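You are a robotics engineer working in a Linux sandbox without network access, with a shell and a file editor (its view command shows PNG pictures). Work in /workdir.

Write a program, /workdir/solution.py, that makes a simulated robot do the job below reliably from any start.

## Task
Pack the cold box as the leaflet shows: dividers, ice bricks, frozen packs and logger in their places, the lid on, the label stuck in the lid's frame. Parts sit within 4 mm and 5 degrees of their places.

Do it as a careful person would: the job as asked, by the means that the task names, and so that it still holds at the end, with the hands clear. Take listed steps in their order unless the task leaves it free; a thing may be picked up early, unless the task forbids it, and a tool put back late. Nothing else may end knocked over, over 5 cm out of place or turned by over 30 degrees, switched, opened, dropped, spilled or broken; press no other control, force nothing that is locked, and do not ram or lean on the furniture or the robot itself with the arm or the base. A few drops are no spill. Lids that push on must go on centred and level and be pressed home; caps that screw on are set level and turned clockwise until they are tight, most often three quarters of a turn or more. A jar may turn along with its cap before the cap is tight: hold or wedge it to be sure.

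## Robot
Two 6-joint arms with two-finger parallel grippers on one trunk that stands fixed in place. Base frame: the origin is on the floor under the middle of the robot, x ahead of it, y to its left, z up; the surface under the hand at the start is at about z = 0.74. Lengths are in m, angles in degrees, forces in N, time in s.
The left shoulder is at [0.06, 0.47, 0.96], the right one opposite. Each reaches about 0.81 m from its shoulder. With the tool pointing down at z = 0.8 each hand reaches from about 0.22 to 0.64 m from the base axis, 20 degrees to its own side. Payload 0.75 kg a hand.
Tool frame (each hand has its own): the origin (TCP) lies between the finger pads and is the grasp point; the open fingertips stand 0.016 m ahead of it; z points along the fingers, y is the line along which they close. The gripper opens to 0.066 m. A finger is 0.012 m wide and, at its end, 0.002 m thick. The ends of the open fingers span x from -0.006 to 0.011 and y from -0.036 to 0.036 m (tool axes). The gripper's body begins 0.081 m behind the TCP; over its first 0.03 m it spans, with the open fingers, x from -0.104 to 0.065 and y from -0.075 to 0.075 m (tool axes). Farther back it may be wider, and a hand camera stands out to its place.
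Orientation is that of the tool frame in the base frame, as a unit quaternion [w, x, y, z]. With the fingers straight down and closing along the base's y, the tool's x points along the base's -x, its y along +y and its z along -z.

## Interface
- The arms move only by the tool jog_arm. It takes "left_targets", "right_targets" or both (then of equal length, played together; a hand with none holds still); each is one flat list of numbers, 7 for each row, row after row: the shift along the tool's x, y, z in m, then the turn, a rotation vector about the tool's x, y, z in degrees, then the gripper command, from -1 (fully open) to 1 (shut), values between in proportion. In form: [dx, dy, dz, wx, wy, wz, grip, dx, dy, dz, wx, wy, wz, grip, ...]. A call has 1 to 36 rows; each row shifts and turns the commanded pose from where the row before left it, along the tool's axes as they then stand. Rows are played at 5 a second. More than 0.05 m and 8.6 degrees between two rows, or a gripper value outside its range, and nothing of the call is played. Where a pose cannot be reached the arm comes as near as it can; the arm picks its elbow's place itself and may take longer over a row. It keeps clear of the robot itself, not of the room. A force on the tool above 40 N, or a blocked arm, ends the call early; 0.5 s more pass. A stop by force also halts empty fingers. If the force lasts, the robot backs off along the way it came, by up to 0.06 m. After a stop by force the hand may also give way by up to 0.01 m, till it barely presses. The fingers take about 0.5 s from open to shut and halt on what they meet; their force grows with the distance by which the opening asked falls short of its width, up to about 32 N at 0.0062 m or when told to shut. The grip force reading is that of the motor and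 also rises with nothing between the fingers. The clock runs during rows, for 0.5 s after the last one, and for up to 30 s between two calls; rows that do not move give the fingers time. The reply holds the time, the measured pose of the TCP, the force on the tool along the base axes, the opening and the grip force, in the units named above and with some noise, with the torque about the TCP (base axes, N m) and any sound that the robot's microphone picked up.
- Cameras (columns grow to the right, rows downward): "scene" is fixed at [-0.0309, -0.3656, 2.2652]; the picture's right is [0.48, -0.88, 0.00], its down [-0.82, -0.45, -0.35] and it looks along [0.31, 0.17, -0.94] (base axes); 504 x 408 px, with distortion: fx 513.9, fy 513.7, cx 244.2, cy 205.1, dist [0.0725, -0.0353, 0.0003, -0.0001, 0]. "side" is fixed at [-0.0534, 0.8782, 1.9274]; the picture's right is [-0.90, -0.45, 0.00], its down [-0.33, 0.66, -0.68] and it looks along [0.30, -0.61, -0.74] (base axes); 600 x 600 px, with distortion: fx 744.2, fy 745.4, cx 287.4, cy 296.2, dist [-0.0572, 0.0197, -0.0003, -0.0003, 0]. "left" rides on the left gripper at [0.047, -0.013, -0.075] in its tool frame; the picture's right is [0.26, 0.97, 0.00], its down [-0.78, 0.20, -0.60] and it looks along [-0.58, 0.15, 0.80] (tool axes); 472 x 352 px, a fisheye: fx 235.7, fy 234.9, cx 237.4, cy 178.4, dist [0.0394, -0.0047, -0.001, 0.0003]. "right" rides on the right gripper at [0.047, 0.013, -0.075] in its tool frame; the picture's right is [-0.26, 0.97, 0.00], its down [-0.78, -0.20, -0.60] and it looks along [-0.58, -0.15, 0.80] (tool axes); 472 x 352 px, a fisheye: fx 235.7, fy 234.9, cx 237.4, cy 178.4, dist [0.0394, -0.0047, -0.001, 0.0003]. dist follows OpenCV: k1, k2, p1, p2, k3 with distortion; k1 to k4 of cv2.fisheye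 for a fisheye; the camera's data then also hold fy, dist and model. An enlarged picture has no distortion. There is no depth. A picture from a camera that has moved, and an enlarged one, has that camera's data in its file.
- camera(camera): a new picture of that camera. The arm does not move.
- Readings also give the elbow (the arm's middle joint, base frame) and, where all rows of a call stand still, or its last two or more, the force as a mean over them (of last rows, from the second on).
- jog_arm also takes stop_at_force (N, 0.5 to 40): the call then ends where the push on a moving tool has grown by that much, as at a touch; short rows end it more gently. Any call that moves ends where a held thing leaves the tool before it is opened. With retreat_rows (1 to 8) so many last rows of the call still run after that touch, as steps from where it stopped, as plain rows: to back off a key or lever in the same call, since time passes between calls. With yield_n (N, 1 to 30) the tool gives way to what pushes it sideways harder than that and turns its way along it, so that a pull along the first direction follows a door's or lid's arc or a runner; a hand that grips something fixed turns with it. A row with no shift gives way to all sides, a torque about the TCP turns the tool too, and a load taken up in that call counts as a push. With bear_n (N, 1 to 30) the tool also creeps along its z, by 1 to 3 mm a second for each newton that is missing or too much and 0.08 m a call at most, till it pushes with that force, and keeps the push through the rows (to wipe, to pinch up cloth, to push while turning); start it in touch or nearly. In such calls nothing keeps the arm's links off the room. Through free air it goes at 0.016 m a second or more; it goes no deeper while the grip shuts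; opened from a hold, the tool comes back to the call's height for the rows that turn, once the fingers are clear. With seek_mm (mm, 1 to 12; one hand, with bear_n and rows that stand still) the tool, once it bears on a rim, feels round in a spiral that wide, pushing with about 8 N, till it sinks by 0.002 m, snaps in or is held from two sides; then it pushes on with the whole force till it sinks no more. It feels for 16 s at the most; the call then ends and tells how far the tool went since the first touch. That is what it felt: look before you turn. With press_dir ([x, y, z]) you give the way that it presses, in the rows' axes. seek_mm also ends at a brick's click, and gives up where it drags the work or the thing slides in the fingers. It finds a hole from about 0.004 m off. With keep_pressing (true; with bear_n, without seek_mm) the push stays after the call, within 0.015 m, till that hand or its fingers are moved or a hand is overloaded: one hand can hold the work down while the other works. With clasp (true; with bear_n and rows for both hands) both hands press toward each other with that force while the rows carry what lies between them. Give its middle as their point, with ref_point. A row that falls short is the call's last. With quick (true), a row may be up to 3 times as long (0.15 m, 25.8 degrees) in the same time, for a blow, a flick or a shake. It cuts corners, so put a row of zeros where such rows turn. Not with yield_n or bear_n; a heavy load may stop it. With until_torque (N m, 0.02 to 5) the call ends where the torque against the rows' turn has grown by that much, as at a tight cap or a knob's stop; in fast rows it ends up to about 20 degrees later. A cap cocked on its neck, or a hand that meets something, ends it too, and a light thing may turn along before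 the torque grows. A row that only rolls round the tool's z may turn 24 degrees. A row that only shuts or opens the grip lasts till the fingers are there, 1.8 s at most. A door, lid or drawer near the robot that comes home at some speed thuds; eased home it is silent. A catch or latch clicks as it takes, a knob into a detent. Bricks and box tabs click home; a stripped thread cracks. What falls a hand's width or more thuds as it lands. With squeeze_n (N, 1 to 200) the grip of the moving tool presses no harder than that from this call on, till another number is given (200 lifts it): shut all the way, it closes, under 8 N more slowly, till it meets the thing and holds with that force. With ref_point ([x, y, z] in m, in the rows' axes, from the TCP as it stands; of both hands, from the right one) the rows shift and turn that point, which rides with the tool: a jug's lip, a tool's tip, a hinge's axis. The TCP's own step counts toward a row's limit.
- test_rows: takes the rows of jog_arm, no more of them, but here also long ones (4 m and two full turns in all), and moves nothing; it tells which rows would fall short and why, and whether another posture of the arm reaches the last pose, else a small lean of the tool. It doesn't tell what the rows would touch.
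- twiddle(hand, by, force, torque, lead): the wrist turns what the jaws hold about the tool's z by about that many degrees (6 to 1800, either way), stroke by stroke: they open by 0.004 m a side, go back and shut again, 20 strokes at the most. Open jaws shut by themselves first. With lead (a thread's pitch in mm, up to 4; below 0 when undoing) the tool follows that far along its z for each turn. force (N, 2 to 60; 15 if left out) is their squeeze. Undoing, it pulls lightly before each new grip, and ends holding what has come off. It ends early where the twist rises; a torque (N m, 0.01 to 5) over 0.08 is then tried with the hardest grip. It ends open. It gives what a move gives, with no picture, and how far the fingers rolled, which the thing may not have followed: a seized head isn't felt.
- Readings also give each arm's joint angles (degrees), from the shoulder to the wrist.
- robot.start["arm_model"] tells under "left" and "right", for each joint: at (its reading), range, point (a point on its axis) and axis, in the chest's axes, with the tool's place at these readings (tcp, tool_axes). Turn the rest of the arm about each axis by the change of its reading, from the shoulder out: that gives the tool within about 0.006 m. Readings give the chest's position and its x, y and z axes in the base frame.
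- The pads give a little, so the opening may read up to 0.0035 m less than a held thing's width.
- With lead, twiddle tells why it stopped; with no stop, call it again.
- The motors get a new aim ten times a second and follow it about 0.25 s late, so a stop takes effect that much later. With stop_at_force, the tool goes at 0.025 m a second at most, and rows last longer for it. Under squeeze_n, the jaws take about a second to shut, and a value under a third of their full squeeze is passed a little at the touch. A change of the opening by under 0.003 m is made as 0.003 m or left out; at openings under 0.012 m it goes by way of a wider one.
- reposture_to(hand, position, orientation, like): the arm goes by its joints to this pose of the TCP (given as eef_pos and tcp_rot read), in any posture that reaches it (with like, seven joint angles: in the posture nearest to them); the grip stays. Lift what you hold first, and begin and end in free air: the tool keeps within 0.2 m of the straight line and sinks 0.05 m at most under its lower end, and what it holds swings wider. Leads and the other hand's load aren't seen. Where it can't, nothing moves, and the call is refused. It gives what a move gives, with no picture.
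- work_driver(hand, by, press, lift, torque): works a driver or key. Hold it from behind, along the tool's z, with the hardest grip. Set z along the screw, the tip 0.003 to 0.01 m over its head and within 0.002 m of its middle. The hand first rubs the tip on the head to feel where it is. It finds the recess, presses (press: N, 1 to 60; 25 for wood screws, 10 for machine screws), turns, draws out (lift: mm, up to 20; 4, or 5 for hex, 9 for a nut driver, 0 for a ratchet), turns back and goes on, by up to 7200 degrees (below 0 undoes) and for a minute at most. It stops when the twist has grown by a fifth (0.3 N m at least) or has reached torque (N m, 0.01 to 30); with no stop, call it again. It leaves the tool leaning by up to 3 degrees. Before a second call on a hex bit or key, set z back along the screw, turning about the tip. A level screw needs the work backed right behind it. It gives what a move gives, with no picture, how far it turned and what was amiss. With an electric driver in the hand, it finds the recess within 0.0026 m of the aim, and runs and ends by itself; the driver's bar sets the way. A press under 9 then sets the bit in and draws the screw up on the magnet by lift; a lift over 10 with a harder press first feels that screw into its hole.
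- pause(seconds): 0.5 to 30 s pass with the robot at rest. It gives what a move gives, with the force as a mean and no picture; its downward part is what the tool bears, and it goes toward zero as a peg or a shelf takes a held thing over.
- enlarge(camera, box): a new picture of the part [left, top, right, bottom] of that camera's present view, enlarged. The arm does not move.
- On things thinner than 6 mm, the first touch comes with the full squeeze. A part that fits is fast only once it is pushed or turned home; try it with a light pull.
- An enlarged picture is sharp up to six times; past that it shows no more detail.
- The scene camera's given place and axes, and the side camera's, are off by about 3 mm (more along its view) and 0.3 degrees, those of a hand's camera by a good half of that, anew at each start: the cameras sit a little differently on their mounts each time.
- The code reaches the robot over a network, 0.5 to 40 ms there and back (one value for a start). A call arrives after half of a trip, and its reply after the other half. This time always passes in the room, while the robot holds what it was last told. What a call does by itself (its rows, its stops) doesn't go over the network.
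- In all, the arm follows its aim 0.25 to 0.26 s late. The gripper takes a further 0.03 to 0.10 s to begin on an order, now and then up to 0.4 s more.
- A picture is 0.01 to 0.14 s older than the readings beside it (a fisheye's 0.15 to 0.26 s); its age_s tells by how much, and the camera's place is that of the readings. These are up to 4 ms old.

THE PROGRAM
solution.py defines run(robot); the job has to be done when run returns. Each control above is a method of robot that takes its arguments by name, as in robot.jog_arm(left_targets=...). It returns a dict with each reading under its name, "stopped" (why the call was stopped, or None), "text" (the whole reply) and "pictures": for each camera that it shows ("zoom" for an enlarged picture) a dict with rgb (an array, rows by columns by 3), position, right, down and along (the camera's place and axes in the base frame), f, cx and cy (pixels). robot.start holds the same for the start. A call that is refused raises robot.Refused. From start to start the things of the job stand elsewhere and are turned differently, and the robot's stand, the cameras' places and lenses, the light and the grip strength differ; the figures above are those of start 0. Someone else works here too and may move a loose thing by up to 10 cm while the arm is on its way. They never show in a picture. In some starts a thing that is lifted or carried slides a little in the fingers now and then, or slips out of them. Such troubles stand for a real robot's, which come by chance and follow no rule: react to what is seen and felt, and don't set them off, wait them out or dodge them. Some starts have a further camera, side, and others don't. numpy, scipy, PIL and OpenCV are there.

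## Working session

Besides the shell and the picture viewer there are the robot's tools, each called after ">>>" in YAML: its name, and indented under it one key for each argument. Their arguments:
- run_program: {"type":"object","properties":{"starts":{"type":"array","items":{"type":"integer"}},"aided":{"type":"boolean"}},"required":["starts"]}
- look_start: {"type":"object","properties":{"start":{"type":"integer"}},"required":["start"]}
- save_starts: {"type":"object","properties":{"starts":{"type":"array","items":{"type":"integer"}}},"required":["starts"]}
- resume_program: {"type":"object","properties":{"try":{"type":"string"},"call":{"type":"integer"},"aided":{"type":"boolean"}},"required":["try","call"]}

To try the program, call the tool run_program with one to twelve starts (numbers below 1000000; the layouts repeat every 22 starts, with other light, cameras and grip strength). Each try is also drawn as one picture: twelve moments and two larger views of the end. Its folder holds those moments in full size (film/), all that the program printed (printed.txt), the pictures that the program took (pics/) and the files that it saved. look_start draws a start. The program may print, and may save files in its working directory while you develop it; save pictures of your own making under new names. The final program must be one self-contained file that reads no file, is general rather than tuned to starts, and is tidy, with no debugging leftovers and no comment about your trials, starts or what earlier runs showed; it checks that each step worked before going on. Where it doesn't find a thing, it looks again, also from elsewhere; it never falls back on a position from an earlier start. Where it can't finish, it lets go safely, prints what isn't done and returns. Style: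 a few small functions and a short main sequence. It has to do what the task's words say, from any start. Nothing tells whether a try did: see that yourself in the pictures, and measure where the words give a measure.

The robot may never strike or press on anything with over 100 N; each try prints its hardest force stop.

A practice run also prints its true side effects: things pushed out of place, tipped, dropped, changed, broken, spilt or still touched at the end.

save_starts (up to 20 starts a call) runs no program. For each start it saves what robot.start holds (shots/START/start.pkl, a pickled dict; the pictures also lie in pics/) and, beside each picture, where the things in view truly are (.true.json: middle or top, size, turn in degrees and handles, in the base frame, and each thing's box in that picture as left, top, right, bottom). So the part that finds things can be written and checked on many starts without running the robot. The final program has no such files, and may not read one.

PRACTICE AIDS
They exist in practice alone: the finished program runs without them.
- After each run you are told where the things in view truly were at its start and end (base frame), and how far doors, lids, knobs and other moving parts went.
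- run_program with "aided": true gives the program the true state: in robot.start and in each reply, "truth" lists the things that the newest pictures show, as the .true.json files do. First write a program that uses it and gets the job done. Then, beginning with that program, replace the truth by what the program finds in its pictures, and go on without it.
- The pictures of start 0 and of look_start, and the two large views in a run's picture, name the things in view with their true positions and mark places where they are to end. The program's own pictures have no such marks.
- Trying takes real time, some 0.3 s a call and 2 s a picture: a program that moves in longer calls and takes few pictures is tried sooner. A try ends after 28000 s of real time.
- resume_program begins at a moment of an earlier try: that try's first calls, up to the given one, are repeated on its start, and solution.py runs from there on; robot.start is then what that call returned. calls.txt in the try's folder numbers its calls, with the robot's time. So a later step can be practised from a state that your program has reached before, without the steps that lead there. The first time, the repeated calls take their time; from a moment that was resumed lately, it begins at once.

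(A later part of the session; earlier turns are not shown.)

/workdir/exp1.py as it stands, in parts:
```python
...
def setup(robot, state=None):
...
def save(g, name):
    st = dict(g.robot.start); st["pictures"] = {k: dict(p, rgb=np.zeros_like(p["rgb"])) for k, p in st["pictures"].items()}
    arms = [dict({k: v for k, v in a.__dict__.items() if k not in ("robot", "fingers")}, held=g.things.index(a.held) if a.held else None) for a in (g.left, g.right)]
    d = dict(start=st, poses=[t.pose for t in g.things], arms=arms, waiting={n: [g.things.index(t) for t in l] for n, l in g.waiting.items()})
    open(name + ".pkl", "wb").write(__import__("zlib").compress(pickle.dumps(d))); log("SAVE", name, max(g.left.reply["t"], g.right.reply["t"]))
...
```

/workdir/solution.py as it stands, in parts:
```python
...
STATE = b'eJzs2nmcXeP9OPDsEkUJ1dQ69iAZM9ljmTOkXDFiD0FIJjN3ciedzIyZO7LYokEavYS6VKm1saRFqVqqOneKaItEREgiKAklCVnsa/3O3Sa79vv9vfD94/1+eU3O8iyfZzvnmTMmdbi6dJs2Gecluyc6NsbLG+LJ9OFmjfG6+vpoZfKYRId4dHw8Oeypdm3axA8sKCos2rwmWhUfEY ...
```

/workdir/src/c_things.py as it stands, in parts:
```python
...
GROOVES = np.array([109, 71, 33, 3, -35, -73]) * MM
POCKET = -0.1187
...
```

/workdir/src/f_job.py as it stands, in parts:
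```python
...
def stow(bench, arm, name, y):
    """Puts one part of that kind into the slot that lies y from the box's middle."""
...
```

```bash
cd /workdir && cat mk.sh devtail.py exp1.py lg.sh dev.py; ls exps; cat exps/lid1.py exps/lab1.py; cat t7.py
```

```text
#!/bin/sh
# mk.sh EXP [state.pkl]
cd /workdir && cat src/*.py devtail.py exp1.py exps/$1.py > solution.py
if [ -n "$2" ]; then python - "$2" >> solution.py <<'P'
import sys,base64,pickle,numpy as np
import zlib
print("STATE =",repr(base64.b64encode(open(sys.argv[1],'rb').read())))
P
else echo "STATE = None" >> solution.py; fi
python -m py_compile solution.py


import pickle, time
np.set_printoptions(precision=3, suppress=True, linewidth=250)
U = np.array([MM] * 3 + [DEG] * 3)
LOG = []
_f = open("log.txt", "w")
def log(*a):
    print(*a, file=_f, flush=True)
def keep(p, **k):
    d = dict(p, **k); d["png"] = cv2.imencode(".png", d.pop("rgb"))[1]; LOG.append(d)
def truth(d, n):
    return [t for t in d.get("truth") or [] if n in t["name"]]
LAST = {}
def seen(reply):
    LAST["truth"] = reply.get("truth"); return reply
def note(view, arm=None, things=(), tag=None):
    k = dict(cam=arm.side, felt=arm.felt, op=arm.opening, hand=arm.pose, t=arm.reply["t"]) if arm else dict(cam="scene")
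    keep(view.data, tag=tag or LAST.get("tag", ""), marks=getattr(view, "marks", [])[-1:], pose=view.pose, truth=LAST.get("truth"), things=[(t.name, t.pose) for t in things], **k)
    log("  pic", len(LOG) - 1)
def step(*a):
    LAST["tag"] = " ".join(map(str, a)); log("##", *a)
def tru(thing, box):
    at = apply(pose(0.411, -0.014, RIM) @ inv(box.pose) @ thing.pose, (0, 0, -dict(divider=0.055, brick=0.061, pack=0.064, logger=0.0425, lid=0.003).get(thing.name, 0)))
    ts = truth(LAST, thing.name)
    if ts:
        t = min(ts, key=lambda t: norm(at - t["centre"]))
        log("  TRUE", t["centre"], t["yaw"], t["tilt"], t["foot_top_z"], "est-true", np.round((at - t["centre"]) / MM, 1), "rot", np.round(six(inv(box.pose) @ thing.pose)[3:] / DEG, 1))
def zoom(robot, middle, half, cam="scene", tag=""):
    wide = View(robot.start["pictures"][cam])
    at = wide.project(np.array(middle)); w = half / norm(middle - wide.pose[:3, 3]) * wide.data["f"] * wide.size / wide.size[1]
    box = np.r_[np.maximum(at - w, 0), np.minimum(at + w, wide.size)]
    d = robot.enlarge(camera=cam, box=[int(v) for v in box]); keep(d["pictures"]["zoom"], tag=tag, cam=cam, truth=d.get("truth"))
    return View(d["pictures"]["zoom"])
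def hpic(a, tag, box=None):
    d = a.robot.enlarge(camera=a.side, box=box) if box else a.robot.camera(camera=a.side)
    p = d["pictures"]["zoom" if box else a.side]; keep(p, tag=tag, cam=a.side, felt=a.felt, op=a.opening, q=a.reply[a.side + "_joint angles"], truth=d.get("truth")); return View(p)
def run(robot):
    try: main(robot)
    finally: pickle.dump(LOG, open("log.pkl", "wb")); pickle.dump(JL, open("jl.pkl", "wb"))
JL = []
def setup(robot, state=None):
    if state:
        state = pickle.loads(__import__("zlib").decompress(__import__("base64").b64decode(state)))
        robot.start = state["start"]
    g = Bench(robot)
    if state:
        for t, p in zip(g.things, state["poses"]): t.pose = p
        g.waiting = {n: [g.things[i] for i in l] for n, l in state["waiting"].items()}
        for a, d in zip((g.left, g.right), state["arms"]):
            a.__dict__.update(d); a.held = None if d["held"] is None else g.things[d["held"]]
        return g
    for a in (g.left, g.right): park(a)
    done = []
    for n, row in g.waiting.items():
        survey(robot, row, done); done += row
    for a in (g.left, g.right): calibrate(g, a)
    return g
def save(g, name):
    st = dict(g.robot.start); st["pictures"] = {k: dict(p, rgb=np.zeros_like(p["rgb"])) for k, p in st["pictures"].items()}
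    arms = [dict({k: v for k, v in a.__dict__.items() if k not in ("robot", "fingers")}, held=g.things.index(a.held) if a.held else None) for a in (g.left, g.right)]
    d = dict(start=st, poses=[t.pose for t in g.things], arms=arms, waiting={n: [g.things.index(t) for t in l] for n, l in g.waiting.items()})
    open(name + ".pkl", "wb").write(__import__("zlib").compress(pickle.dumps(d))); log("SAVE", name, max(g.left.reply["t"], g.right.reply["t"]))
def shots(g, at, half, tag):
    for cam in ("scene", "side"):
        if cam in g.robot.start["pictures"]: zoom(g.robot, np.array(at), half, cam, tag); log("  pic", len(LOG) - 1)
    for t in LOG[-1]["truth"] or []:
        if "lid" in t["name"] or "label" in t["name"]: log("  T", {k: v for k, v in t.items() if k != "box"})
#!/bin/bash
# lg.sh run start from to : compact log
f=$(printf "runs/%03d_start%s/log.txt" $1 $2)
sed -n "/$3/,/$4/p" $f | sed -E 's/\[ +/[/g; s/ +/ /g; s/ \]/]/g; s/ sd \[[^]]*\]//; s/ off \[[^]]*\]//; s/-0\.([] ])/0\1/g; s/([0-9])\.([] ])/\1\2/g' | cut -c1-${5:-130} | sed -z 's/\n pic/ #/g'
import glob,pickle,json,time,sys,os
from mos import mos
for f in sorted(glob.glob('/workdir/src/*.py')): exec(compile(open(f).read(),f,'exec'))
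np.set_printoptions(precision=3,suppress=True,linewidth=220)
U=np.array([MM]*3+[DEG]*3)
def draw(v,k=2,marks=None):
    im=cv2.resize(v.data['rgb'] if hasattr(v,'log') else v,None,fx=k,fy=k,interpolation=cv2.INTER_CUBIC).copy()
    for px,f in (marks if marks is not None else getattr(v,'marks',[])[-1:]):
        for p,g in zip(px,f): cv2.circle(im,tuple(np.round(((np.clip(p,-99,9999)+0.5)*k-0.5)*16).astype(int).tolist()),14,(0,255,0) if g else (255,0,0),-1,cv2.LINE_AA,4)
    return im
def log(*a): print(*a)
def folder(r,s=None): return sorted(glob.glob(f'/workdir/runs/{r:03d}_*' if s is None else f'/workdir/runs/{r:03d}_start{s}'))[0]
def load(r,s=None):
    z=pickle.load(open(folder(r,s)+'/log.pkl','rb'))
    for p in z:
        if 'png' in p: p['rgb']=cv2.imdecode(p.pop('png'),1)
    return z
def startof(r): return int(sorted(glob.glob(f'/workdir/runs/{r:03d}_*'))[0].split('start')[1].split('_')[0])
def true0(s,n): return [t for t in json.load(open(f'/workdir/shots/{s%22}/pics/000_scene.true.json'))['things'] if n in t['name']]
class Fake:
    def __init__(s,n): s.start=pickle.load(open(f'/workdir/shots/{n}/start.pkl','rb'))
def note(*a,**k): pass
def show(r,s,idx,name='v/a.png',n=4,size=(472,352),marks=True):
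    z=load(r,s);idx=[i for i in idx if i<len(z)]
    mos([draw(z[i]['rgb'],2,z[i].get('marks',[]) if marks else []) for i in idx],name,n=n,size=size,labels=[f"{i} {z[i]['cam'][0]} {z[i]['tag']}" for i in idx])
collect1.py
collect2.py
ins1.py
ins2.py
ins3.py
lab1.py
lid1.py
def main(robot):
    g = setup(robot); L, R, B = g.L, g.R, g.box.pose
    lid = g.rows["lid"][0]; step("lid")
    x = min(0, 0.628 - apply(lid.pose, (0, -0.085, 0))[0]); p = 31 * DEG
    gr = tool(x, -0.085, 0.022, p)
    pre = lid.pose @ pose(x=-0.01, z=0.05) @ gr
    R.move(up(pose(x=-0.04) @ pre, 0.98), pre); look(g, R, lid, [2, 2, 1, 0.1, 0.1, 1]); shots(g, (0.6, -0.1, 0.85), 0.15, "pre")
    R.asked = 0.046; R.move(lid.pose @ gr, speed=0.05); look(g, R, lid, [2, 2, 1, 0.1, 0.1, 1]); shots(g, (0.6, -0.1, 0.85), 0.15, "at")
    R.grip(0); R.held, R.hold = lid, inv(R.pose) @ lid.pose
    log("force", robot.pause(seconds=1)["right_contact_force"])
    R.move(pose(x=-0.005, z=0.05) @ R.pose, speed=0.04); look(g, R, lid, [2, 2, 4, 4, 4, 1]); shots(g, (0.62, 0, 0.82), 0.2, "lift")
    R.move(nudged(R.pose, [-0.01, -0.02, 0.16, 0, -10 * DEG, 0]), speed=0.08); look(g, R, lid, [2, 2, 4, 4, 4, 1]); shots(g, (0.6, 0, 0.95), 0.2, "high")
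    aim = lambda h: B @ pose(z=0.028 + h) @ inv(R.hold)
    R.move(aim(0.06), aim(0.2)); look(g, R, lid, [2, 2, 4, 3, 3, 1]); look(g, L, lid, [2, 2, 4, 2, 2, 1]); hpic(L, "plug", [100, 60, 372, 262])
    R.move(aim(0.015)); look(g, R, lid, [2, 2, 4, 3, 3, 1]); look(g, L, lid, [2, 2, 4, 2, 2, 1]); R.hold = inv(R.pose) @ lid.pose; log("in hand", six(gr @ R.hold) / U)
    R.move(aim(0.02)); R.move(aim(0.006), speed=0.04); look(g, R, lid, [1, 1, 1, 1, 1, 1]); look(g, L, lid, [2, 2, 2, 1, 1, 1]); R.hold = inv(R.pose) @ lid.pose; shots(g, (0.41, 0, 0.92), 0.2, "hover")
    R.move(aim(-0.012), speed=0.004, wobble=3 * MM, free=False); look(g, R, lid, [1, 1, 3, 2, 2, 1]); look(g, L, lid, [2, 2, 2, 1, 1, 1]); shots(g, (0.41, 0, 0.92), 0.2, "down")
    R.grip(0.046); R.held = None; R.move(up(R.pose, 1.0)); look(g, R, lid, [1, 1, 3, 2, 2, 1]); look(g, L, lid, [2, 2, 2, 1, 1, 1]); shots(g, (0.41, 0, 0.92), 0.2, "free")
    save(g, "s1")
    R.asked = 0; R.move(B @ tool(0, 0, 0.07, 20 * DEG), B @ tool(0, 0, 0.045, 20 * DEG))
    for z in (0.035, 0.025, 0.015, 0.005, -0.005):
        R.move(B @ tool(0, 0, z, 20 * DEG), free=False); shots(g, (0.41, 0, 0.92), 0.2, "press"); log(R.reply["text"][-150:])
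    R.move(up(R.pose, 1.0)); shots(g, (0.41, 0, 0.92), 0.2, "end")
    save(g, "s2")
def main(robot):
    g = setup(robot, STATE); L, R, B = g.L, g.R, g.box.pose
    lab = g.rows["label"][0]; lid = g.rows["lid"][0]; step("label")
    def flat(x, z, phi): return tool(x, 0, z, (90 - phi) * DEG) @ pose(rz=-np.pi / 2) @ pose(x=-0.0036, z=-0.016)
    R.asked = 0.02
    R.move(up(lab.pose @ flat(-0.08, 0.05, 45), 1.03), lab.pose @ flat(-0.08, 0.05, 45)); look(g, R, lab, [2, 2, 1, 0.1, 0.1, 1]); log(R.reply["right_joint angles"]); shots(g, lab.pose[:3, 3] - (0.08, 0, 0), 0.15, "pre")
    R.move(lab.pose @ flat(-0.07, 0.012, 35), speed=0.05); look(g, R, lab, [2, 2, 1, 0.1, 0.1, 1]); shots(g, lab.pose[:3, 3] - (0.08, 0, 0), 0.15, "pre2")
    R.move(lab.pose @ flat(-0.065, 0.0, 35), lab.pose @ flat(-0.043, 0.0, 35), speed=0.03); look(g, R, lab, [2, 2, 1, 0.1, 0.1, 1]); shots(g, lab.pose[:3, 3] - (0.06, 0, 0), 0.1, "at")
    R.grip(0); hpic(R, "grip"); shots(g, lab.pose[:3, 3] - (0.06, 0, 0), 0.1, "grip")
    for x, z, phi in ((-0.043, 0.01, 30), (-0.04, 0.03, 20), (-0.035, 0.06, 10), (-0.03, 0.12, 10), (-0.03, 0.18, 10)):
        R.move(lab.pose @ flat(x, z, phi), speed=0.03, free=False); log(R.reply["text"][:200]); hpic(R, "lift"); shots(g, lab.pose[:3, 3] + (-0.03, 0, z * 0.7), 0.12, "lift")
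    save(g, "s3")
from dev import *
def tru(*a): pass
def bench_of(s):
    b=Bench(Fake(s));b.box.pose=pose(0.411,-0.014,RIM)
    for n,row in b.waiting.items():
        for t,q in zip(row,sorted(true0(s,n if n!='box' else 'xx'),key=lambda q:q['centre'][1])): t.pose=pose(*q['centre'][:2],KINDS[n][3],rz=(q['yaw']+90-3.5*(n=='pack'))*DEG)
    return b
if __name__=='__main__':
  for s in map(int,sys.argv[1:]):
    b=bench_of(s);t0=time.time();print('start',s)
    for n,a,ys in (('divider',b.right,GROOVES),('brick',b.left,(-.088,.018,.124)),('pack',b.left,(-.054,-.016,.052,.09)),('logger',b.right,[POCKET])):
        for y in ys:
            print(n,y,end='');slot=b.box.pose@pose(y=y);t,g=choose_grip(b,a,n,slot);t.pose=lowered(slot,PARTS[n],FLOOR-RIM);b.waiting[n].remove(t)
    print(time.time()-t0)
```

```bash
cd /workdir && cat > exps/pack1.py <<'E'
def main(robot):
    g = setup(robot, STATE)
    save(g, "s0")
    for n, a, ys in (("divider", g.right, GROOVES), ("brick", g.left, (-.088, .018, .124)), ("pack", g.left, (-.054, -.016, .052, .09)), ("logger", g.right, [POCKET])):
        for y in list(ys)[len(ys) - len(g.waiting[n]):]:
            stow(g, a, n, y)
        save(g, n)
E
./mk.sh pack1
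```

```text
(no output)
```

View /workdir/start0/pics/000_side.png

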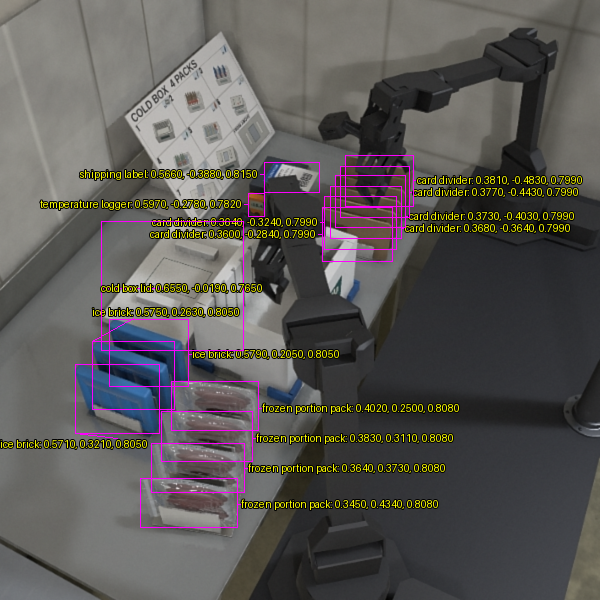

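>>> run_program:
  starts: [0,3,5]
  aided: true

```text
start 0: the program ran to its end; ended at 789 s after 338 calls; force stops 0; side effects: none; picture: runs/015_start0/film.png
truly, at the start (base frame, m): card divider middle [0.36, -0.284, 0.799], turned -84.0 degrees; card divider middle [0.364, -0.324, 0.799], turned -84.0 degrees; card divider middle [0.368, -0.364, 0.799], turned -84.0 degrees; card divider middle [0.373, -0.403, 0.799], turned -84.0 degrees; card divider middle [0.377, -0.443, 0.799], turned -84.0 degrees; card divider middle [0.381, -0.483, 0.799], turned -84.0 degrees; ice brick middle [0.571, 0.321, 0.805], turned -86.0 degrees; ice brick middle [0.575, 0.263, 0.805], turned -86.0 degrees; ice brick middle [0.579, 0.205, 0.805], turned -86.0 degrees; frozen portion pack middle [0.345, 0.434, 0.808], turned -69.0 degrees; frozen portion pack middle [0.364, 0.373, 0.808], turned -69.0 degrees; frozen portion pack middle [0.383, 0.311, 0.808], turned -69.0 degrees; frozen portion pack middle [0.402, 0.25, 0.808], turned -69.0 degrees; temperature logger middle [0.597, -0.278, 0.782], turned -83.0 degrees; cold box lid middle [0.655, -0.019, 0.765], turned -86.0 degrees; shipping label middle [0.566, -0.388, 0.815], turned -84.0 degrees
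truly, at the end (base frame, m): card divider middle [0.411, 0.095, 0.818], turned -90.0 degrees; card divider middle [0.41, 0.057, 0.818], turned -90.0 degrees; card divider middle [0.41, 0.019, 0.818], turned -90.0 degrees; card divider middle [0.409, -0.087, 0.818], turned -90.0 degrees; card divider middle [0.41, -0.049, 0.818], turned -90.0 degrees; card divider middle [0.41, -0.011, 0.818], turned -90.0 degrees; ice brick middle [0.412, -0.102, 0.824], turned -91.0 degrees; ice brick middle [0.41, 0.111, 0.824], turned -90.0 degrees; ice brick middle [0.408, 0.003, 0.824], turned -90.0 degrees; frozen portion pack middle [0.411, 0.078, 0.827], turned -82.0 degrees; frozen portion pack middle [0.412, 0.04, 0.827], turned -87.0 degrees; frozen portion pack middle [0.412, -0.029, 0.827], turned -87.0 degrees; frozen portion pack middle [0.411, -0.066, 0.827], turned -87.0 degrees; temperature logger middle [0.41, -0.133, 0.845], turned -92.0 degrees; cold box lid middle [0.655, -0.019, 0.765], turned -86.0 degrees; shipping label middle [0.566, -0.388, 0.815], turned -84.0 degrees

start 3: the program crashed; ended at 698 s after 303 calls; force stops 0; side effects: none; picture: runs/015_start3/film.png
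truly, at the start (base frame, m): card divider middle [0.399, -0.268, 0.799], turned -106.0 degrees; card divider middle [0.389, -0.306, 0.799], turned -106.0 degrees; card divider middle [0.378, -0.345, 0.799], turned -106.0 degrees; card divider middle [0.367, -0.383, 0.799], turned -106.0 degrees; card divider middle [0.356, -0.422, 0.799], turned -106.0 degrees; card divider middle [0.346, -0.46, 0.799], turned -106.0 degrees; ice brick middle [0.615, 0.317, 0.805], turned -62.0 degrees; ice brick middle [0.642, 0.265, 0.805], turned -62.0 degrees; ice brick middle [0.669, 0.214, 0.805], turned -62.0 degrees; frozen portion pack middle [0.433, 0.425, 0.808], turned -102.0 degrees; frozen portion pack middle [0.416, 0.363, 0.808], turned -102.0 degrees; frozen portion pack middle [0.4, 0.302, 0.808], turned -102.0 degrees; frozen portion pack middle [0.383, 0.24, 0.808], turned -102.0 degrees; temperature logger middle [0.524, -0.225, 0.782], turned -100.0 degrees; cold box lid middle [0.651, -0.015, 0.765], turned -90.0 degrees; shipping label middle [0.563, -0.373, 0.815], turned -89.0 degrees
truly, at the end (base frame, m): card divider middle [0.41, 0.057, 0.818], turned -90.0 degrees; card divider middle [0.411, 0.096, 0.818], turned -90.0 degrees; card divider middle [0.41, 0.019, 0.818], turned -90.0 degrees; card divider middle [0.411, -0.01, 0.818], turned -90.0 degrees; card divider middle [0.41, -0.049, 0.818], turned -90.0 degrees; card divider middle [0.41, -0.088, 0.818], turned -90.0 degrees; ice brick middle [0.412, 0.112, 0.824], turned -90.0 degrees; ice brick middle [0.413, 0.006, 0.824], turned -90.0 degrees; ice brick middle [0.414, -0.102, 0.824], turned -90.0 degrees; frozen portion pack middle [0.411, 0.078, 0.827], turned -89.0 degrees;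 frozen portion pack middle [0.413, 0.04, 0.827], turned -89.0 degrees; frozen portion pack middle [0.413, -0.028, 0.827], turned -90.0 degrees; frozen portion pack middle [0.414, -0.065, 0.827], turned -89.0 degrees; temperature logger middle [0.524, -0.225, 0.782], turned -100.0 degrees; cold box lid middle [0.651, -0.015, 0.765], turned -90.0 degrees; shipping label middle [0.563, -0.373, 0.815], turned -89.0 degrees
Traceback (most recent call last):
  File "solution.py", line 849, in run
    try: main(robot)
         ~~~~^^^^^^^
  File "solution.py", line 884, in main
    stow(g, a, n, y)
    ~~~~^^^^^^^^^^^^
  File "solution.py", line 797, in stow
    raise Unfinished(name + " not picked")
<run_path>.Unfinished: logger not picked

start 5: the program ran to its end; ended at 748 s after 320 calls; force stops 0; side effects: none; picture: runs/015_start5/film.png
truly, at the start (base frame, m): card divider middle [0.346, -0.239, 0.799], turned -74.0 degrees; card divider middle [0.357, -0.277, 0.799], turned -74.0 degrees; card divider middle [0.368, -0.315, 0.799], turned -74.0 degrees; card divider middle [0.379, -0.354, 0.799], turned -74.0 degrees; card divider middle [0.391, -0.392, 0.799], turned -74.0 degrees; card divider middle [0.402, -0.431, 0.799], turned -74.0 degrees; ice brick middle [0.591, 0.364, 0.805], turned -88.0 degrees; ice brick middle [0.593, 0.307, 0.805], turned -88.0 degrees; ice brick middle [0.595, 0.249, 0.805], turned -88.0 degrees; frozen portion pack middle [0.405, 0.428, 0.808], turned -94.0 degrees; frozen portion pack middle [0.396, 0.364, 0.808], turned -94.0 degrees; frozen portion pack middle [0.388, 0.301, 0.808], turned -94.0 degrees; frozen portion pack middle [0.379, 0.238, 0.808], turned -94.0 degrees; temperature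 logger middle [0.597, -0.172, 0.782], turned -88.0 degrees; cold box lid middle [0.647, 0.022, 0.765], turned -88.0 degrees; shipping label middle [0.565, -0.451, 0.815], turned -101.0 degrees
truly, at the end (base frame, m): card divider middle [0.409, 0.095, 0.818], turned -90.0 degrees; card divider middle [0.41, 0.057, 0.818], turned -90.0 degrees; card divider middle [0.41, -0.087, 0.818], turned -90.0 degrees; card divider middle [0.409, -0.049, 0.818], turned -90.0 degrees; card divider middle [0.41, -0.011, 0.818], turned -90.0 degrees; card divider middle [0.409, 0.018, 0.818], turned -90.0 degrees; ice brick middle [0.41, 0.11, 0.824], turned -90.0 degrees; ice brick middle [0.413, 0.005, 0.824], turned -90.0 degrees; ice brick middle [0.413, -0.1, 0.824], turned -91.0 degrees; frozen portion pack middle [0.41, 0.077, 0.827], turned -89.0 degrees; frozen portion pack middle [0.412, 0.04, 0.827], turned -88.0 degrees; frozen portion pack middle [0.412, -0.028, 0.827], turned -88.0 degrees; frozen portion pack middle [0.412, -0.067, 0.827], turned -89.0 degrees; temperature logger middle [0.41, -0.133, 0.845], turned -93.0 degrees; cold box lid middle [0.647, 0.022, 0.765], turned -88.0 degrees; shipping label middle [0.565, -0.451, 0.815], turned -101.0 degrees
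```

```bash
cd /workdir && for s in 0 3 5; do echo == $s; grep -nE "^##|RETRY|STOP|SAVE|plan|in hand" runs/015_start$s/log.txt | sed -E 's/\[ +/[/g; s/ +/ /g; s/ \]/]/g' | cut -d: -f2- | tr '\n' ' ' | sed 's/##/\n##/g' | cut -c1-220; done
```

```text
== 0
SAVE s0 34.2 
## divider 0.109  plan 0.044 7 [55. -0.05 -0.091 0.595 0.175 0.007] STOP right stopped in row 15 (right hand): the arm was blocked (upper arm on something outside); the commanded pose is now the measured one [-48.996 -4.
## divider 0.07100000000000001  plan -0.07 6 [35. -0.017 -0.139 0.597 0.214 0.007]  in hand [0.53 0. 0.932 0. 0.032 0.]  in hand [-0.97 -0.194 0.686 -0.141 0.411 -0.224] 
## divider 0.033  plan -0.127 5 [25. 0. -0.142 0.592 0.246 0.009]  in hand [1.844 0. 1.028 0. -0.238 0.]  in hand [-1.123 -0.435 0.897 -0.06 -0.327 -0.177] 
## divider 0.003  plan -0.139 2 [25. 0. -0.142 0.567 0.24 0.009]  in hand [0.137 0. 1.148 0. 0.215 0.]  in hand [0.747 -0.266 1.637 -0.118 0.175 -0.174] 
## divider -0.035  plan -0.14 3 [20. 0. -0.142 0.549 0.254 0.01]  in hand [-1.854 0. -0.053 0. 0.155 0.]  in hand [-0.466 -0.046 -1.935 -0.211 0.182 -0.167] 
## divider -0.073  plan -0.14 4 [20. 0. -0.142 0.518 0.256 0.094]  in hand [-2.352 0. -1.006 0. 0.491 0.]  in hand [-0.888 -0.058 -1.737 -0.118 0.796 -0.245] SAVE divider 342.7 
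## brick -0.088  plan -0.053 10 [50. -0.021 -0.115 0.597 0.361 0.004]  in hand [0.358 0. 0.403 0. -0.059 0.] RETRY RETRY  in hand [1.105 0.965 11.415 0.791 7.746 1.343] 
## brick 0.018  plan -0.124 8 [25. 0. -0.124 0.547 0.512 0.012]  in hand [0.902 0. -0.113 0. -0.39 0.]  in hand [-1.261 -0.083 1.158 0.218 -1.185 0.614] 
## brick 0.124  plan -0.097 9 [25. 0. -0.097 0.463 0.479 0.022]  in hand [-0.796 0. -0.391 0. 0.09 0.]  in hand [0.036 0.273 -2.597 0.495 0.236 0.181] SAVE brick 543.6 
## pack -0.054  plan -0.109 11 [45. 0. -0.121 0.577 0.333 0.01]  in hand [-1.021 0. -1.522 0. 0.011 0.]  in hand [-4.462 0.126 -2.111 -0.186 -2.406 -0.342] 
## pack -0.016  plan -0.117 12 [25. 0. -0.121 0.576 0.311 0.015]  in hand [-0.237 0. -1.081 0. -0.143 0.]  in hand [-4.584 0.366 -2.681 -0.071 -3.009 -0.316] 
## pack 0.052  plan -0.124 13 [25. 0. -0.124 0.522 0.263 0.015]  in hand [-1.864 0. -1.254 0. -0.027 0.]  in hand [-4.052 -0.836 -3.686 -0.284 -1.505 0.002] 
## pack 0.09  plan -0.118 14 [15. 0. -0.121 0.519 0.254 0.105]  in hand [-0.266 0. -0.36 0. -0.05 0.]  in hand [-1.728 -0.373 -1.393 -0.137 -0.027 -0.308] SAVE pack 743.4 
## logger -0.1187  plan -0.076 15 [25. 0. -0.076 0.448 0.48 0.049]  in hand [-1.862 0. -0.019 0. 0.246 0.]  in hand [-2.006 0.558 -1.278 -0.35 1.172 0.677] SAVE logger 789.0 
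== 3
SAVE s0 34.2 
## divider 0.109  plan -0.043 6 [65. -0.05 -0.088 0.59 0.257 0.008]  in hand [1.471 0. -1.517 0. 0.153 0.]  in hand [-0.105 -1.329 -2.903 -0.059 2.148 -0.023] 
## divider 0.07100000000000001  plan -0.102 7 [45. -0.008 -0.127 0.591 0.317 0.009]  in hand [-0.587 0. -1.175 0. -0.088 0.]  in hand [-1.533 -0.596 -5.776 0.065 0.076 -0.217] 
## divider 0.033  plan -0.129 5 [35. -0.017 -0.139 0.572 0.259 0.007]  in hand [0.445 0. -0.311 0. -0.039 0.]  in hand [-3.968 -0.121 -1.422 -0.398 -1.011 -0.268] 
## divider 0.003  plan -0.139 4 [25. 0. -0.142 0.574 0.264 0.009]  in hand [0.31 0. 0.905 0. -0.519 0.]  in hand [-1.749 -0.183 0.855 -0.315 -1.085 -0.153] 
## divider -0.035  plan -0.14 3 [20. 0. -0.142 0.554 0.256 0.01]  in hand [-1.894 0. -1.097 0. 0.06 0.]  in hand [-0.299 -0.064 -3.947 -0.35 -0.919 -0.197] 
## divider -0.073  plan -0.139 2 [15. 0. -0.142 0.538 0.254 0.095]  in hand [-0.803 0. 0.191 0. 0.081 0.]  in hand [0.033 -0.099 -6.546 -0.325 -0.97 -0.062] SAVE divider 334.3 
## brick -0.088  plan -0.06 8 [45. -0.028 -0.118 0.598 0.569 0.007]  in hand [-0.518 0. 1.849 0. -0.122 0.]  in hand [-0.375 -0.438 1.742 0.148 1.362 -0.114] 
## brick 0.018  plan -0.124 9 [25. 0. -0.124 0.549 0.572 0.012]  in hand [0.456 0. 2.09 0. -0.525 0.]  in hand [-2.175 0.51 0.98 -0.033 -0.433 0.241] 
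## brick 0.124  plan -0.097 10 [25. 0. -0.097 0.467 0.527 0.03]  in hand [-1.566 0. 0.048 0. -0.296 0.]  in hand [-3.067 0.728 -3.164 -0.415 -0.697 0.204] SAVE brick 488.5 
## pack -0.054  plan -0.109 11 [45. 0. -0.121 0.577 0.264 0.01]  in hand [-2.978 0. -2.317 0. 0.407 0.]  in hand [-8.459 -0.038 -4.749 -0.244 -4.206 0.103] 
## pack -0.016  plan -0.113 12 [30. 0. -0.115 0.568 0.29 0.013]  in hand [0.242 0. 0.783 0. 0.13 0.]  in hand [-2.965 0.129 1.262 0.228 -1.441 0.127] 
## pack 0.052  plan -0.119 13 [20. 0. -0.121 0.535 0.321 0.015]  in hand [-0.362 0. -0.277 0. 0.224 0.]  in hand [-1.856 -0.245 -11.359 0.01 0.892 0.413] 
## pack 0.09  plan -0.122 14 [20. 0. -0.124 0.508 0.327 0.104]  in hand [-1.453 0. -0.138 0. 0.249 0.]  in hand [-3.951 -0.94 -1.494 -0.194 -0.472 -0.251] SAVE pack 682.7 
## logger -0.1187  plan -0.04 15 [0. 0. -0.079 0.519 0.537 0.002] 
== 5
SAVE s0 34.2 
## divider 0.109  plan 0.035 7 [55. -0.05 -0.091 0.597 0.183 0.007] STOP right stopped in row 13 (right hand): the arm was blocked (upper arm on something outside); the commanded pose is now the measured one [-44.147 5.9
## divider 0.07100000000000001  plan -0.081 6 [40. 0. -0.118 0.598 0.234 0.006]  in hand [2.044 0. 0.888 0. -0.235 0.]  in hand [7.206 -0.297 3.9 -0.259 1.172 -0.33] 
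## divider 0.033  plan -0.124 2 [25. 0. -0.142 0.595 0.273 0.009]  in hand [-1.441 0. -0.27 0. 0.491 0.]  in hand [2.958 0.205 -6.772 -0.566 0.801 0.096] 
## divider 0.003  plan -0.14 3 [25. 0. -0.142 0.572 0.267 0.009]  in hand [-0.939 0. 0.197 0. 0.202 0.]  in hand [2.217 -0.169 0.082 -0.411 0.024 0.048] 
## divider -0.035  plan -0.142 4 [25. 0. -0.142 0.543 0.267 0.009]  in hand [-0.112 0. 0.412 0. -0.168 0.]  in hand [2.276 -0.126 0.47 -0.366 -0.331 -0.067] 
## divider -0.073  plan -0.142 5 [25. 0. -0.142 0.515 0.273 0.09]  in hand [1.572 0. 0.317 0. 0.014 0.]  in hand [2.638 -0.245 0.984 -0.307 -0.163 -0.2] SAVE divider 339.5 
## brick -0.088  plan -0.057 8 [50. -0.014 -0.118 0.596 0.428 0.004]  in hand [-0.399 0. 1.088 0. -0.325 0.]  in hand [1.81 -0.312 1.482 0.726 0.047 0.003] 
## brick 0.018  plan -0.125 9 [20. 0. -0.127 0.552 0.501 0.013]  in hand [1.916 0. 1.047 0. -0.3 0.]  in hand [-0.692 0.105 0.014 0.89 -0.33 0.447] 
## brick 0.124  plan -0.097 10 [25. 0. -0.097 0.463 0.465 0.023]  in hand [-0.295 0. 1.248 0. -0.345 0.]  in hand [-2.15 0.68 -3.712 1.53 -0.549 0.] SAVE brick 497.7 
## pack -0.054  plan -0.11 11 [45. 0. -0.121 0.575 0.28 0.01]  in hand [-0.771 0. -1.005 0. 0.054 0.]  in hand [-5.976 0.063 -3.004 0.207 -3.672 0.115] 
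## pack -0.016  plan -0.119 12 [30. 0. -0.121 0.563 0.286 0.013]  in hand [-0.028 0. -0.085 0. 0.173 0.]  in hand [-4.335 -0.335 -3.61 -0.103 -3.246 0.337] 
## pack 0.052  plan -0.124 13 [25. 0. -0.124 0.518 0.281 0.015]  in hand [-0.005 0. 0.847 0. -0.051 0.]  in hand [-0.316 0.05 -2.143 -0.305 -0.778 -0.255] 
## pack 0.09  plan -0.116 14 [20. 0. -0.118 0.505 0.293 0.104]  in hand [-1.035 0. -0.871 0. 0.32 0.]  in hand [0.516 -0.975 1.161 -0.223 -0.91 -0.471] SAVE pack 700.0 
## logger -0.1187  plan -0.062 15 [10. 0. -0.079 0.493 0.591 0.005]  in hand [1.427 0. 1.41 0. -0.355 0.]  in hand [1.426 0.753 6.979 -0.871 0.591 0.299] SAVE logger 747.8 
```

```bash
cd /workdir && ./lg.sh 15 0 "## pack 0.09" "SAVE logger" 150
```

```text
## pack 0.09
 plan -0.118 14 [15 0 -0.121 0.519 0.254 0.105]
 mv l 701.1 [0.325 0.425 0.931] miss [-1.3 0.1 0 -1.3 -0.3 0.2] F [1.4 1.1 4.8] 0.066
 loc l [-0.4 0.4 -0.3 0.1 0.1 0.1] [0.4 -0.9 0.1 0.1 0 -0.8] li0.94/16 pa0.41/57 # 92
 TRUE [0.346, 0.432, 0.808] -70.0 90 [0.744, 0.872] est-true [0.2 -0.2 0.1] rot [0.1 0 16.4]
 mv l 702.8 [0.33 0.425 0.897] miss [-0.4 -0.5 1 -1.1 -0.2 0.1] F [0.4 0.9 3.7] 0.048
 mv l 704.5 [0.34 0.425 0.863] miss [0.8 -3 0.8 -0.8 -0.1 -0.1] F [0.3 0.3 4.3] 0.048
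 grip l 0.0254 31.8
 in hand [-0.266 0 -0.36 0 -0.05 0]
 mv l 708.0 [0.339 0.425 0.931] miss [-0.4 -1.4 -1.3 -0.7 0 -0.1] F [-0.5 -2 -7] 0.0251
 mv l 713.2 [0.403 0.074 1.045] miss [-0.3 0.5 -3.5 0.5 0.1 0.2] F [-10 12.1 -8.3] 0.0251
 lower 0.025 lean 0.0 foot [-0.4 1.6 21.6 0.5 0.1 0.2]
 mv l 714.5 [0.403 0.073 1.032] miss [0.6 -0.7 -3.3 0.7 0.2 -0.1] F [10.4 -13.8 2.4] 0.0251
 lower 0.012 lean 0.0 foot [0.2 0.7 8.7 0.7 0.2 -0.1]
 loc r [0.3 0.1 0.1 -0.1 -0.1 0.1] [-0.8 0 -0.7 0 0.4 0] bo0.75/483 li0.71/304 di0.47/39 di0.63/22 br0.57/24 br0.96/43 pa0.53/36 pa0.61/37 pa0.53/31 p # 93
 TRUE [0.41, 0.076, 0.979] 85.0 94 [0.913, 1.044] est-true [-0.8 0.9 -2] rot [0.7 0.5 -0.1]
 loc l [0.4 -0.9 0.5 0 0.1 0.1] [0.5 -0.4 0 -0.1 0.1 -0.3] bo0.68/181 di0.48/23 di0.80/43 di0.44/31 di0.67/51 di0.56/30 pa0.37/23 pa0.31/22 pa0.19/19  # 94
 TRUE [0.41, 0.076, 0.979] 85.0 94 [0.913, 1.044] est-true [0.3 -0.9 -1.3] rot [0.5 0.6 -0.4]
 loc r [0.3 0.1 0.1 -0.1 -0.1 0.1] [-0.9 0 -0.5 0 0.1 0] bo0.75/470 li0.71/304 di0.47/39 di0.63/22 br0.55/23 br0.96/43 pa0.53/36 pa0.61/37 pa0.53/31 p # 95
 TRUE [0.41, 0.076, 0.979] 85.0 94 [0.913, 1.044] est-true [-0.7 -0.9 -1.7] rot [0.5 0.7 -0.4]
 mv l 717.1 [0.404 0.073 1.026] miss [0.2 -0.6 -2 0.3 0.3 -0.3] F [11.7 -14.7 1.7] 0.0251
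 lower 0.003 lean 0.0 foot [-0.3 0.1 1 0.3 0.3 -0.3]
 mv l 721.2 [0.405 0.076 1.003] miss [0.4 2 -3.5 0.6 0.3 0.4] F [5.9 -6.5 -1.8] 0.0251
 lower -0.018 lean 0.0 foot [-0.3 3.2 -21.5 0.6 0.3 0.4]
 mv l 722.6 [0.405 0.075 0.994] miss [0.7 1.1 -1.5 0.2 0.1 0.1] F [8.4 -13.2 0.6] 0.0251
 lower -0.029 lean 0.0 foot [0.5 1.5 -30.5 0.2 0.1 0.1]
 mv l 730.0 [0.404 0.074 0.976] miss [-0.1 -0.2 1 -0.4 -0.1 0.2] F [3.5 -4.2 1.9] 0.0251
 lower -0.05 lean 0.0 foot [0.2 -1.1 -49 -0.4 -0.1 0.2]
 loc r [0.2 0.1 0.1 -0.1 -0.1 0.2] [-0.3 0 0.1 0 -0.5 0] bo0.76/462 li0.71/307 di0.46/38 br0.96/43 pa0.41/28 pa0.62/38 pa0.41/24 pa0.62/95 # 96
 TRUE [0.411, 0.077, 0.921] 44.0 92 [0.854, 0.988] est-true [-0.6 -0.6 -0.9] rot [-0.4 -0.6 0.2]
 mv l 733.8 [0.405 0.074 0.952] miss [0.2 -0.3 1.9 -0.3 -0.1 0.3] F [1.6 -1.5 2.2] 0.0251
 lower -0.07466666666666667 lean 0.0 foot [0.4 -0.9 -72.7 -0.3 -0.1 0.3]
 mv l 737.1 [0.405 0.074 0.928] miss [0.5 -0.3 2.7 -0.2 -0.1 0.3] F [1.1 -2 2.3] 0.0251
 lower -0.09933333333333333 lean 0.0 foot [0.7 -0.7 -96.7 -0.2 -0.1 0.3]
 mv l 740.5 [0.404 0.074 0.902] miss [-0.1 -0.4 1.6 -0.3 -0.1 0.2] F [-3.1 3.7 -1] 0.0251
 lower -0.124 lean 0.0 foot [0.1 -1 -122.4 -0.3 -0.1 0.2]
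 in hand [-1.728 -0.373 -1.393 -0.137 -0.027 -0.308]
 grip l 0.0322 0.1
 mv l 743.4 [0.403 0.076 0.971] miss [-0.6 0.8 0.7 0.1 0 -0.2] F [-0.2 1 -5.4] 0.0322
 loc l [0 1 0.3 -1 -0.1 0.2] [1 0.7 -1.7 1.8 -0.3 -0.1] bo0.72/137 li0.82/47 di0.50/10 di0.96/66 di0.70/49 di0.71/69 di0.46/46 br0.84/32 pa0.33/20 pa0 # 97
 TRUE [0.411, 0.079, 0.827] 87.0 90 [0.763, 0.891] est-true [1.3 -0.3 -1.6] rot [1.8 -0.3 -0.1]
SAVE pack 743.4
## logger -0.1187
 mv l 749.2 [0.404 0.256 1.076] miss [-0.3 2.8 0.6 -0.8 0.1 0.1] F [-8.8 0.2 -3] 0.066
 loc l [-0.9 -0.3 -0.2 0.1 0.4 0.1] None bo0.73/546 li0.69/304 di0.40/48 br0.92/35 pa0.32/19 pa0.24/14 pa0.32/28 pa0.52/32 lo0.97/39 la0.91/71 # 98
 plan -0.076 15 [25 0 -0.076 0.448 0.48 0.049]
 mv r 757.8 [0.566 -0.284 0.889] miss [0.2 -0.2 -2 0.4 0.5 0] F [0.6 -1.1 3] 0.0657
 loc r [-1.2 -1.3 0.5 0.4 0 -0.1] [0.4 0.5 -1 -0.6 0 -1.5] li0.66/102 lo1.00/66 la0.77/69 # 99
 TRUE [0.597, -0.278, 0.782] -83.0 0 [0.74, 0.825] est-true [0.2 1.2 -0.5] rot [-0.6 -0.1 5.8]
 mv r 759.5 [0.572 -0.281 0.854] miss [-0.6 -0.1 -2.8 0.1 0.6 0] F [-9.9 -5.7 2.3] 0.0397
 mv r 761.2 [0.587 -0.278 0.825] miss [0 2.2 -0.4 0.1 0.3 0] F [-10.4 -3.8 2.7] 0.0397
 grip r 0.017 31.7
 in hand [-1.862 0 -0.019 0 0.246 0]
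 mv r 764.9 [0.589 -0.278 0.893] miss [0.1 -0.3 -2.5 0.2 0.5 -0.5] F [-1.4 -0.1 -6.3] 0.017
 mv r 769.1 [0.402 -0.135 1.013] miss [0.5 1.7 -3 -0.7 -0.1 0.2] F [6.5 7.9 0.7] 0.017
 lower 0.025 lean 0.0 foot [0.7 0.7 22 -0.6 -0.1 0.2]
 mv r 770.4 [0.402 -0.136 1.003] miss [0.4 0.9 -0.1 -0.3 -0.4 -0.1] F [6.3 7.9 1.5] 0.017
 lower 0.012 lean 0.0 foot [0.9 0.4 11.9 -0.3 -0.4 -0.1]
 loc l [0.3 -0.4 1 -0.2 0.1 0.2] [0.5 0 1.4 0 0.7 0] bo0.73/532 li0.73/324 di0.41/49 br0.92/35 pa0.32/19 pa0.29/17 pa0.31/27 pa0.47/29 lo0.89/59 la0.9 # 100
 TRUE [0.41, -0.134, 0.958] -89.0 1 [0.915, 1.001] est-true [0.6 0.9 2.9] rot [-0.3 0.3 -0.1]
 loc r [0 -1.3 1.3 0.4 0.5 0] [0.1 0.6 -1 -0.4 0 0.7] bo0.64/174 li0.71/10 di0.75/30 di0.64/41 br0.76/45 pa0.22/13 lo0.77/44 la0.96/91 # 101
 TRUE [0.41, -0.135, 0.958] -89.0 1 [0.915, 1.001] est-true [1.3 1.9 2.9] rot [-0.6 0.8 0.6]
 loc l [0.3 -0.4 0.9 -0.2 0.1 0.2] [-0.6 0 0.1 0 0 0] bo0.73/536 li0.73/324 di0.41/49 br0.92/35 pa0.32/19 pa0.29/17 pa0.31/27 pa0.47/29 lo0.89/59 la0. # 102
 TRUE [0.41, -0.135, 0.958] -89.0 1 [0.915, 1.001] est-true [0.7 1.9 3] rot [-0.6 0.8 0.6]
 mv r 775.1 [0.404 -0.138 0.935] miss [2.5 -0.6 1.4 -0.3 -0.5 -0.2] F [0.7 1.4 4.1] 0.017
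 lower -0.056999999999999995 lean 0.0 foot [3.2 -1.1 -55.6 -0.3 -0.5 -0.2]
 mv r 784.1 [0.401 -0.137 0.913] miss [-0.2 0.8 1 0.2 -0.3 -0.2] F [1.1 1.7 2.8] 0.017
 lower -0.078 lean 0.0 foot [0.2 1.2 -77 0.2 -0.3 -0.2]
 loc l [0.7 -0.3 0.9 -0.2 0 0.2] [-0.1 0 -1.8 0 0.2 0] bo0.72/523 li0.74/329 di0.40/48 br0.95/36 pa0.32/19 pa0.21/12 pa0.33/29 pa0.47/29 lo0.84/27 la0 # 103
 TRUE [0.41, -0.135, 0.868] -91.0 1 [0.825, 0.911] est-true [-0.3 2.3 0.7] rot [0.2 0 -0.2]
 mv r 786.3 [0.401 -0.137 0.918] miss [-1.2 0.9 -1.7 -0.1 0.1 0] F [0.4 0 -5.6] 0.017
 lower -0.07299999999999995 lean 0.0 foot [-1.3 0.8 -74.7 -0.1 0.1 0]
 in hand [-2.006 0.558 -1.278 -0.35 1.172 0.677]
 grip r 0.0239 0.0
 mv r 789.0 [0.401 -0.138 0.969] miss [0.4 -1.4 -0.6 -0.1 -0.2 -0.6] F [-0.6 -0.7 -5.5] 0.0239
 loc r [-1.1 -1.1 1.6 0.3 0.4 0] [0 -0.4 1.5 0 0 -0.2] bo0.62/145 li1.00/18 di0.61/45 br0.64/41 pa0.18/10 la1.00/55 # 104
 TRUE [0.41, -0.133, 0.845] -92.0 0 [0.803, 0.888] est-true [1 -0.1 -38] rot [0 0 -0.2]
SAVE logger 789.0
```

View /workdir/runs/015_start0/film.png

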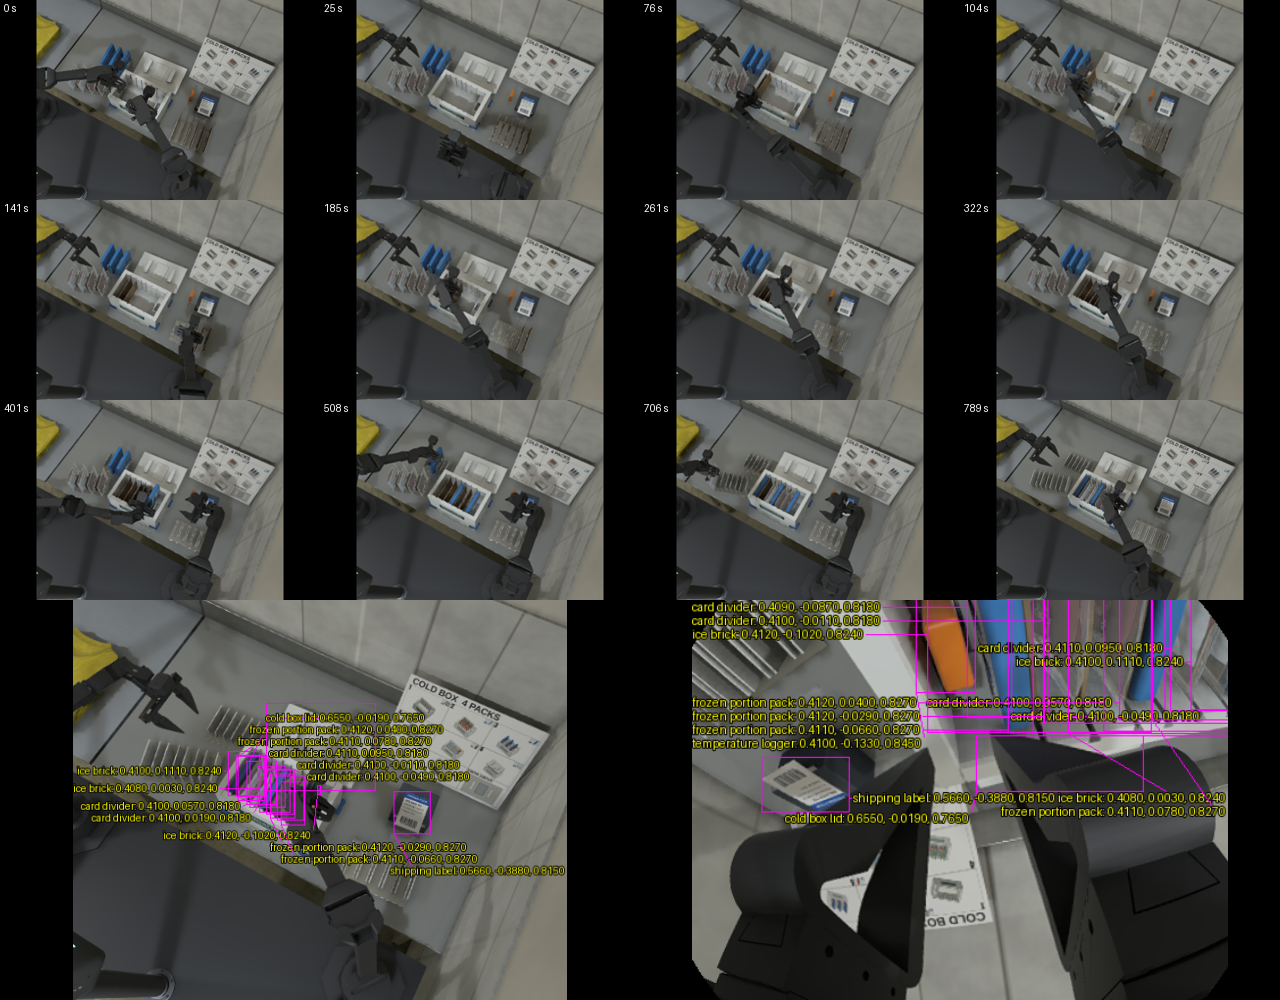

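```bash
cd /workdir && ./lg.sh 15 0 "## divider 0.109" "## divider 0.07" 260 | head -16; ./lg.sh 15 3 "## logger" "zzz" 200; grep -n "blocked" -B1 -A1 runs/015_start0/calls.txt | cut -c1-600
```

```text
## divider 0.109
 plan 0.044 7 [55 -0.05 -0.091 0.595 0.175 0.007]
STOP right stopped in row 15 (right hand): the arm was blocked (upper arm on something outside); the commanded pose is now the measured one [-48.996 -4.39 -126.451 -2.983 -2.044 -23.202]
 mv r 41.6 [0.297 -0.3 1.011] miss [44.5 -3.5 114.5 0 4.7 22] F [0.5 0.6 -1.5] 0.066
 loc r [3.1 -1.9 1.2 -1.5 -1 -0.7] [-0.7 0.3 -0.2 0.4 0 0.4] bo0.82/551 li0.53/59 di0.73/33 di0.75/53 di0.81/79 di0.87/73 di0.84/62 di0.70/48 br1.00/15 pa0.56/32 pa0.75/30 lo0.79/52 la0.73/84 # 11
 TRUE [0.36, -0.284, 0.799] -84.0 0 [0.744, 0.854] est-true [-0.8 2.2 -0.2] rot [0.4 0.1 6.5]
 mv r 46.5 [0.265 -0.291 0.874] miss [1.2 4.2 5.6 0.6 -0.2 0.6] F [0.9 -3.6 3.8] 0.026
 mv r 48.2 [0.292 -0.289 0.851] miss [0.1 3.1 3.2 0 -0.2 0.5] F [-4 -4.1 4.5] 0.026
 grip r 0.0028 32.1
 in hand [-2.341 0 -3.056 0 0.235 0]
 mv r 51.7 [0.294 -0.289 0.92] miss [-0.3 0.9 -0.6 0.3 -0.1 0.1] F [-0.6 -2 -6.8] 0.0028
 mv r 57.1 [0.344 0.09 1.027] miss [-1.1 2.3 -9.4 -1.4 0.6 -0.2] F [-3.3 -18.4 -3.4] 0.0028
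 lower 0.025 lean 1.5 foot [-2.2 -0.5 14.9 0.1 0.6 -0.2]
 mv r 58.2 [0.345 0.092 1.022] miss [-0.2 1.6 -2 -0.2 0 0.5] F [6.2 24.8 2.6] 0.0028
 lower 0.012 lean 0.25 foot [-0.1 1.8 10 0.1 0 0.5]
 loc l [0.5 -1.2 0.9 0 -0.2 -0.1] [-0.8 0.1 -8.7 0 1.6 0] bo0.69/161 li0.65/262 di0.84/102 di0.81/169 br0.94/34 # 12
## logger -0.1187
 mv l 688.5 [0.417 0.262 1.076] miss [-1.2 1.8 1.4 -0.8 0 -0.2] F [-7.4 -0.8 -2.3] 0.066
 loc l [-2.7 -1.5 0.1 0.3 0.2 0] None bo0.71/533 li0.59/245 di0.67/76 di0.39/47 di0.35/42 br0.82/33 pa0.78/40 pa0.23/14 la0.86/57 # 90
 plan -0.04 15 [0 0 -0.079 0.519 0.537 0.002]
 mv r 698.4 [0.534 -0.224 0.894] miss [2 -0.5 -1.8 0.4 0.2 -0.3] F [1.4 -0.2 3.1] 0.066
 loc r [0.8 -1.2 -0.8 0 0.5 -0.4] [0.8 0.1 0.1 0.1 0 -0.1] li0.91/75 lo0.24/16 la1.00/44 # 91
 TRUE [0.524, -0.225, 0.782] -100.0 0 [0.74, 0.825] est-true [1.6 -2.4 0.6] rot [0.1 0 1.6]
```

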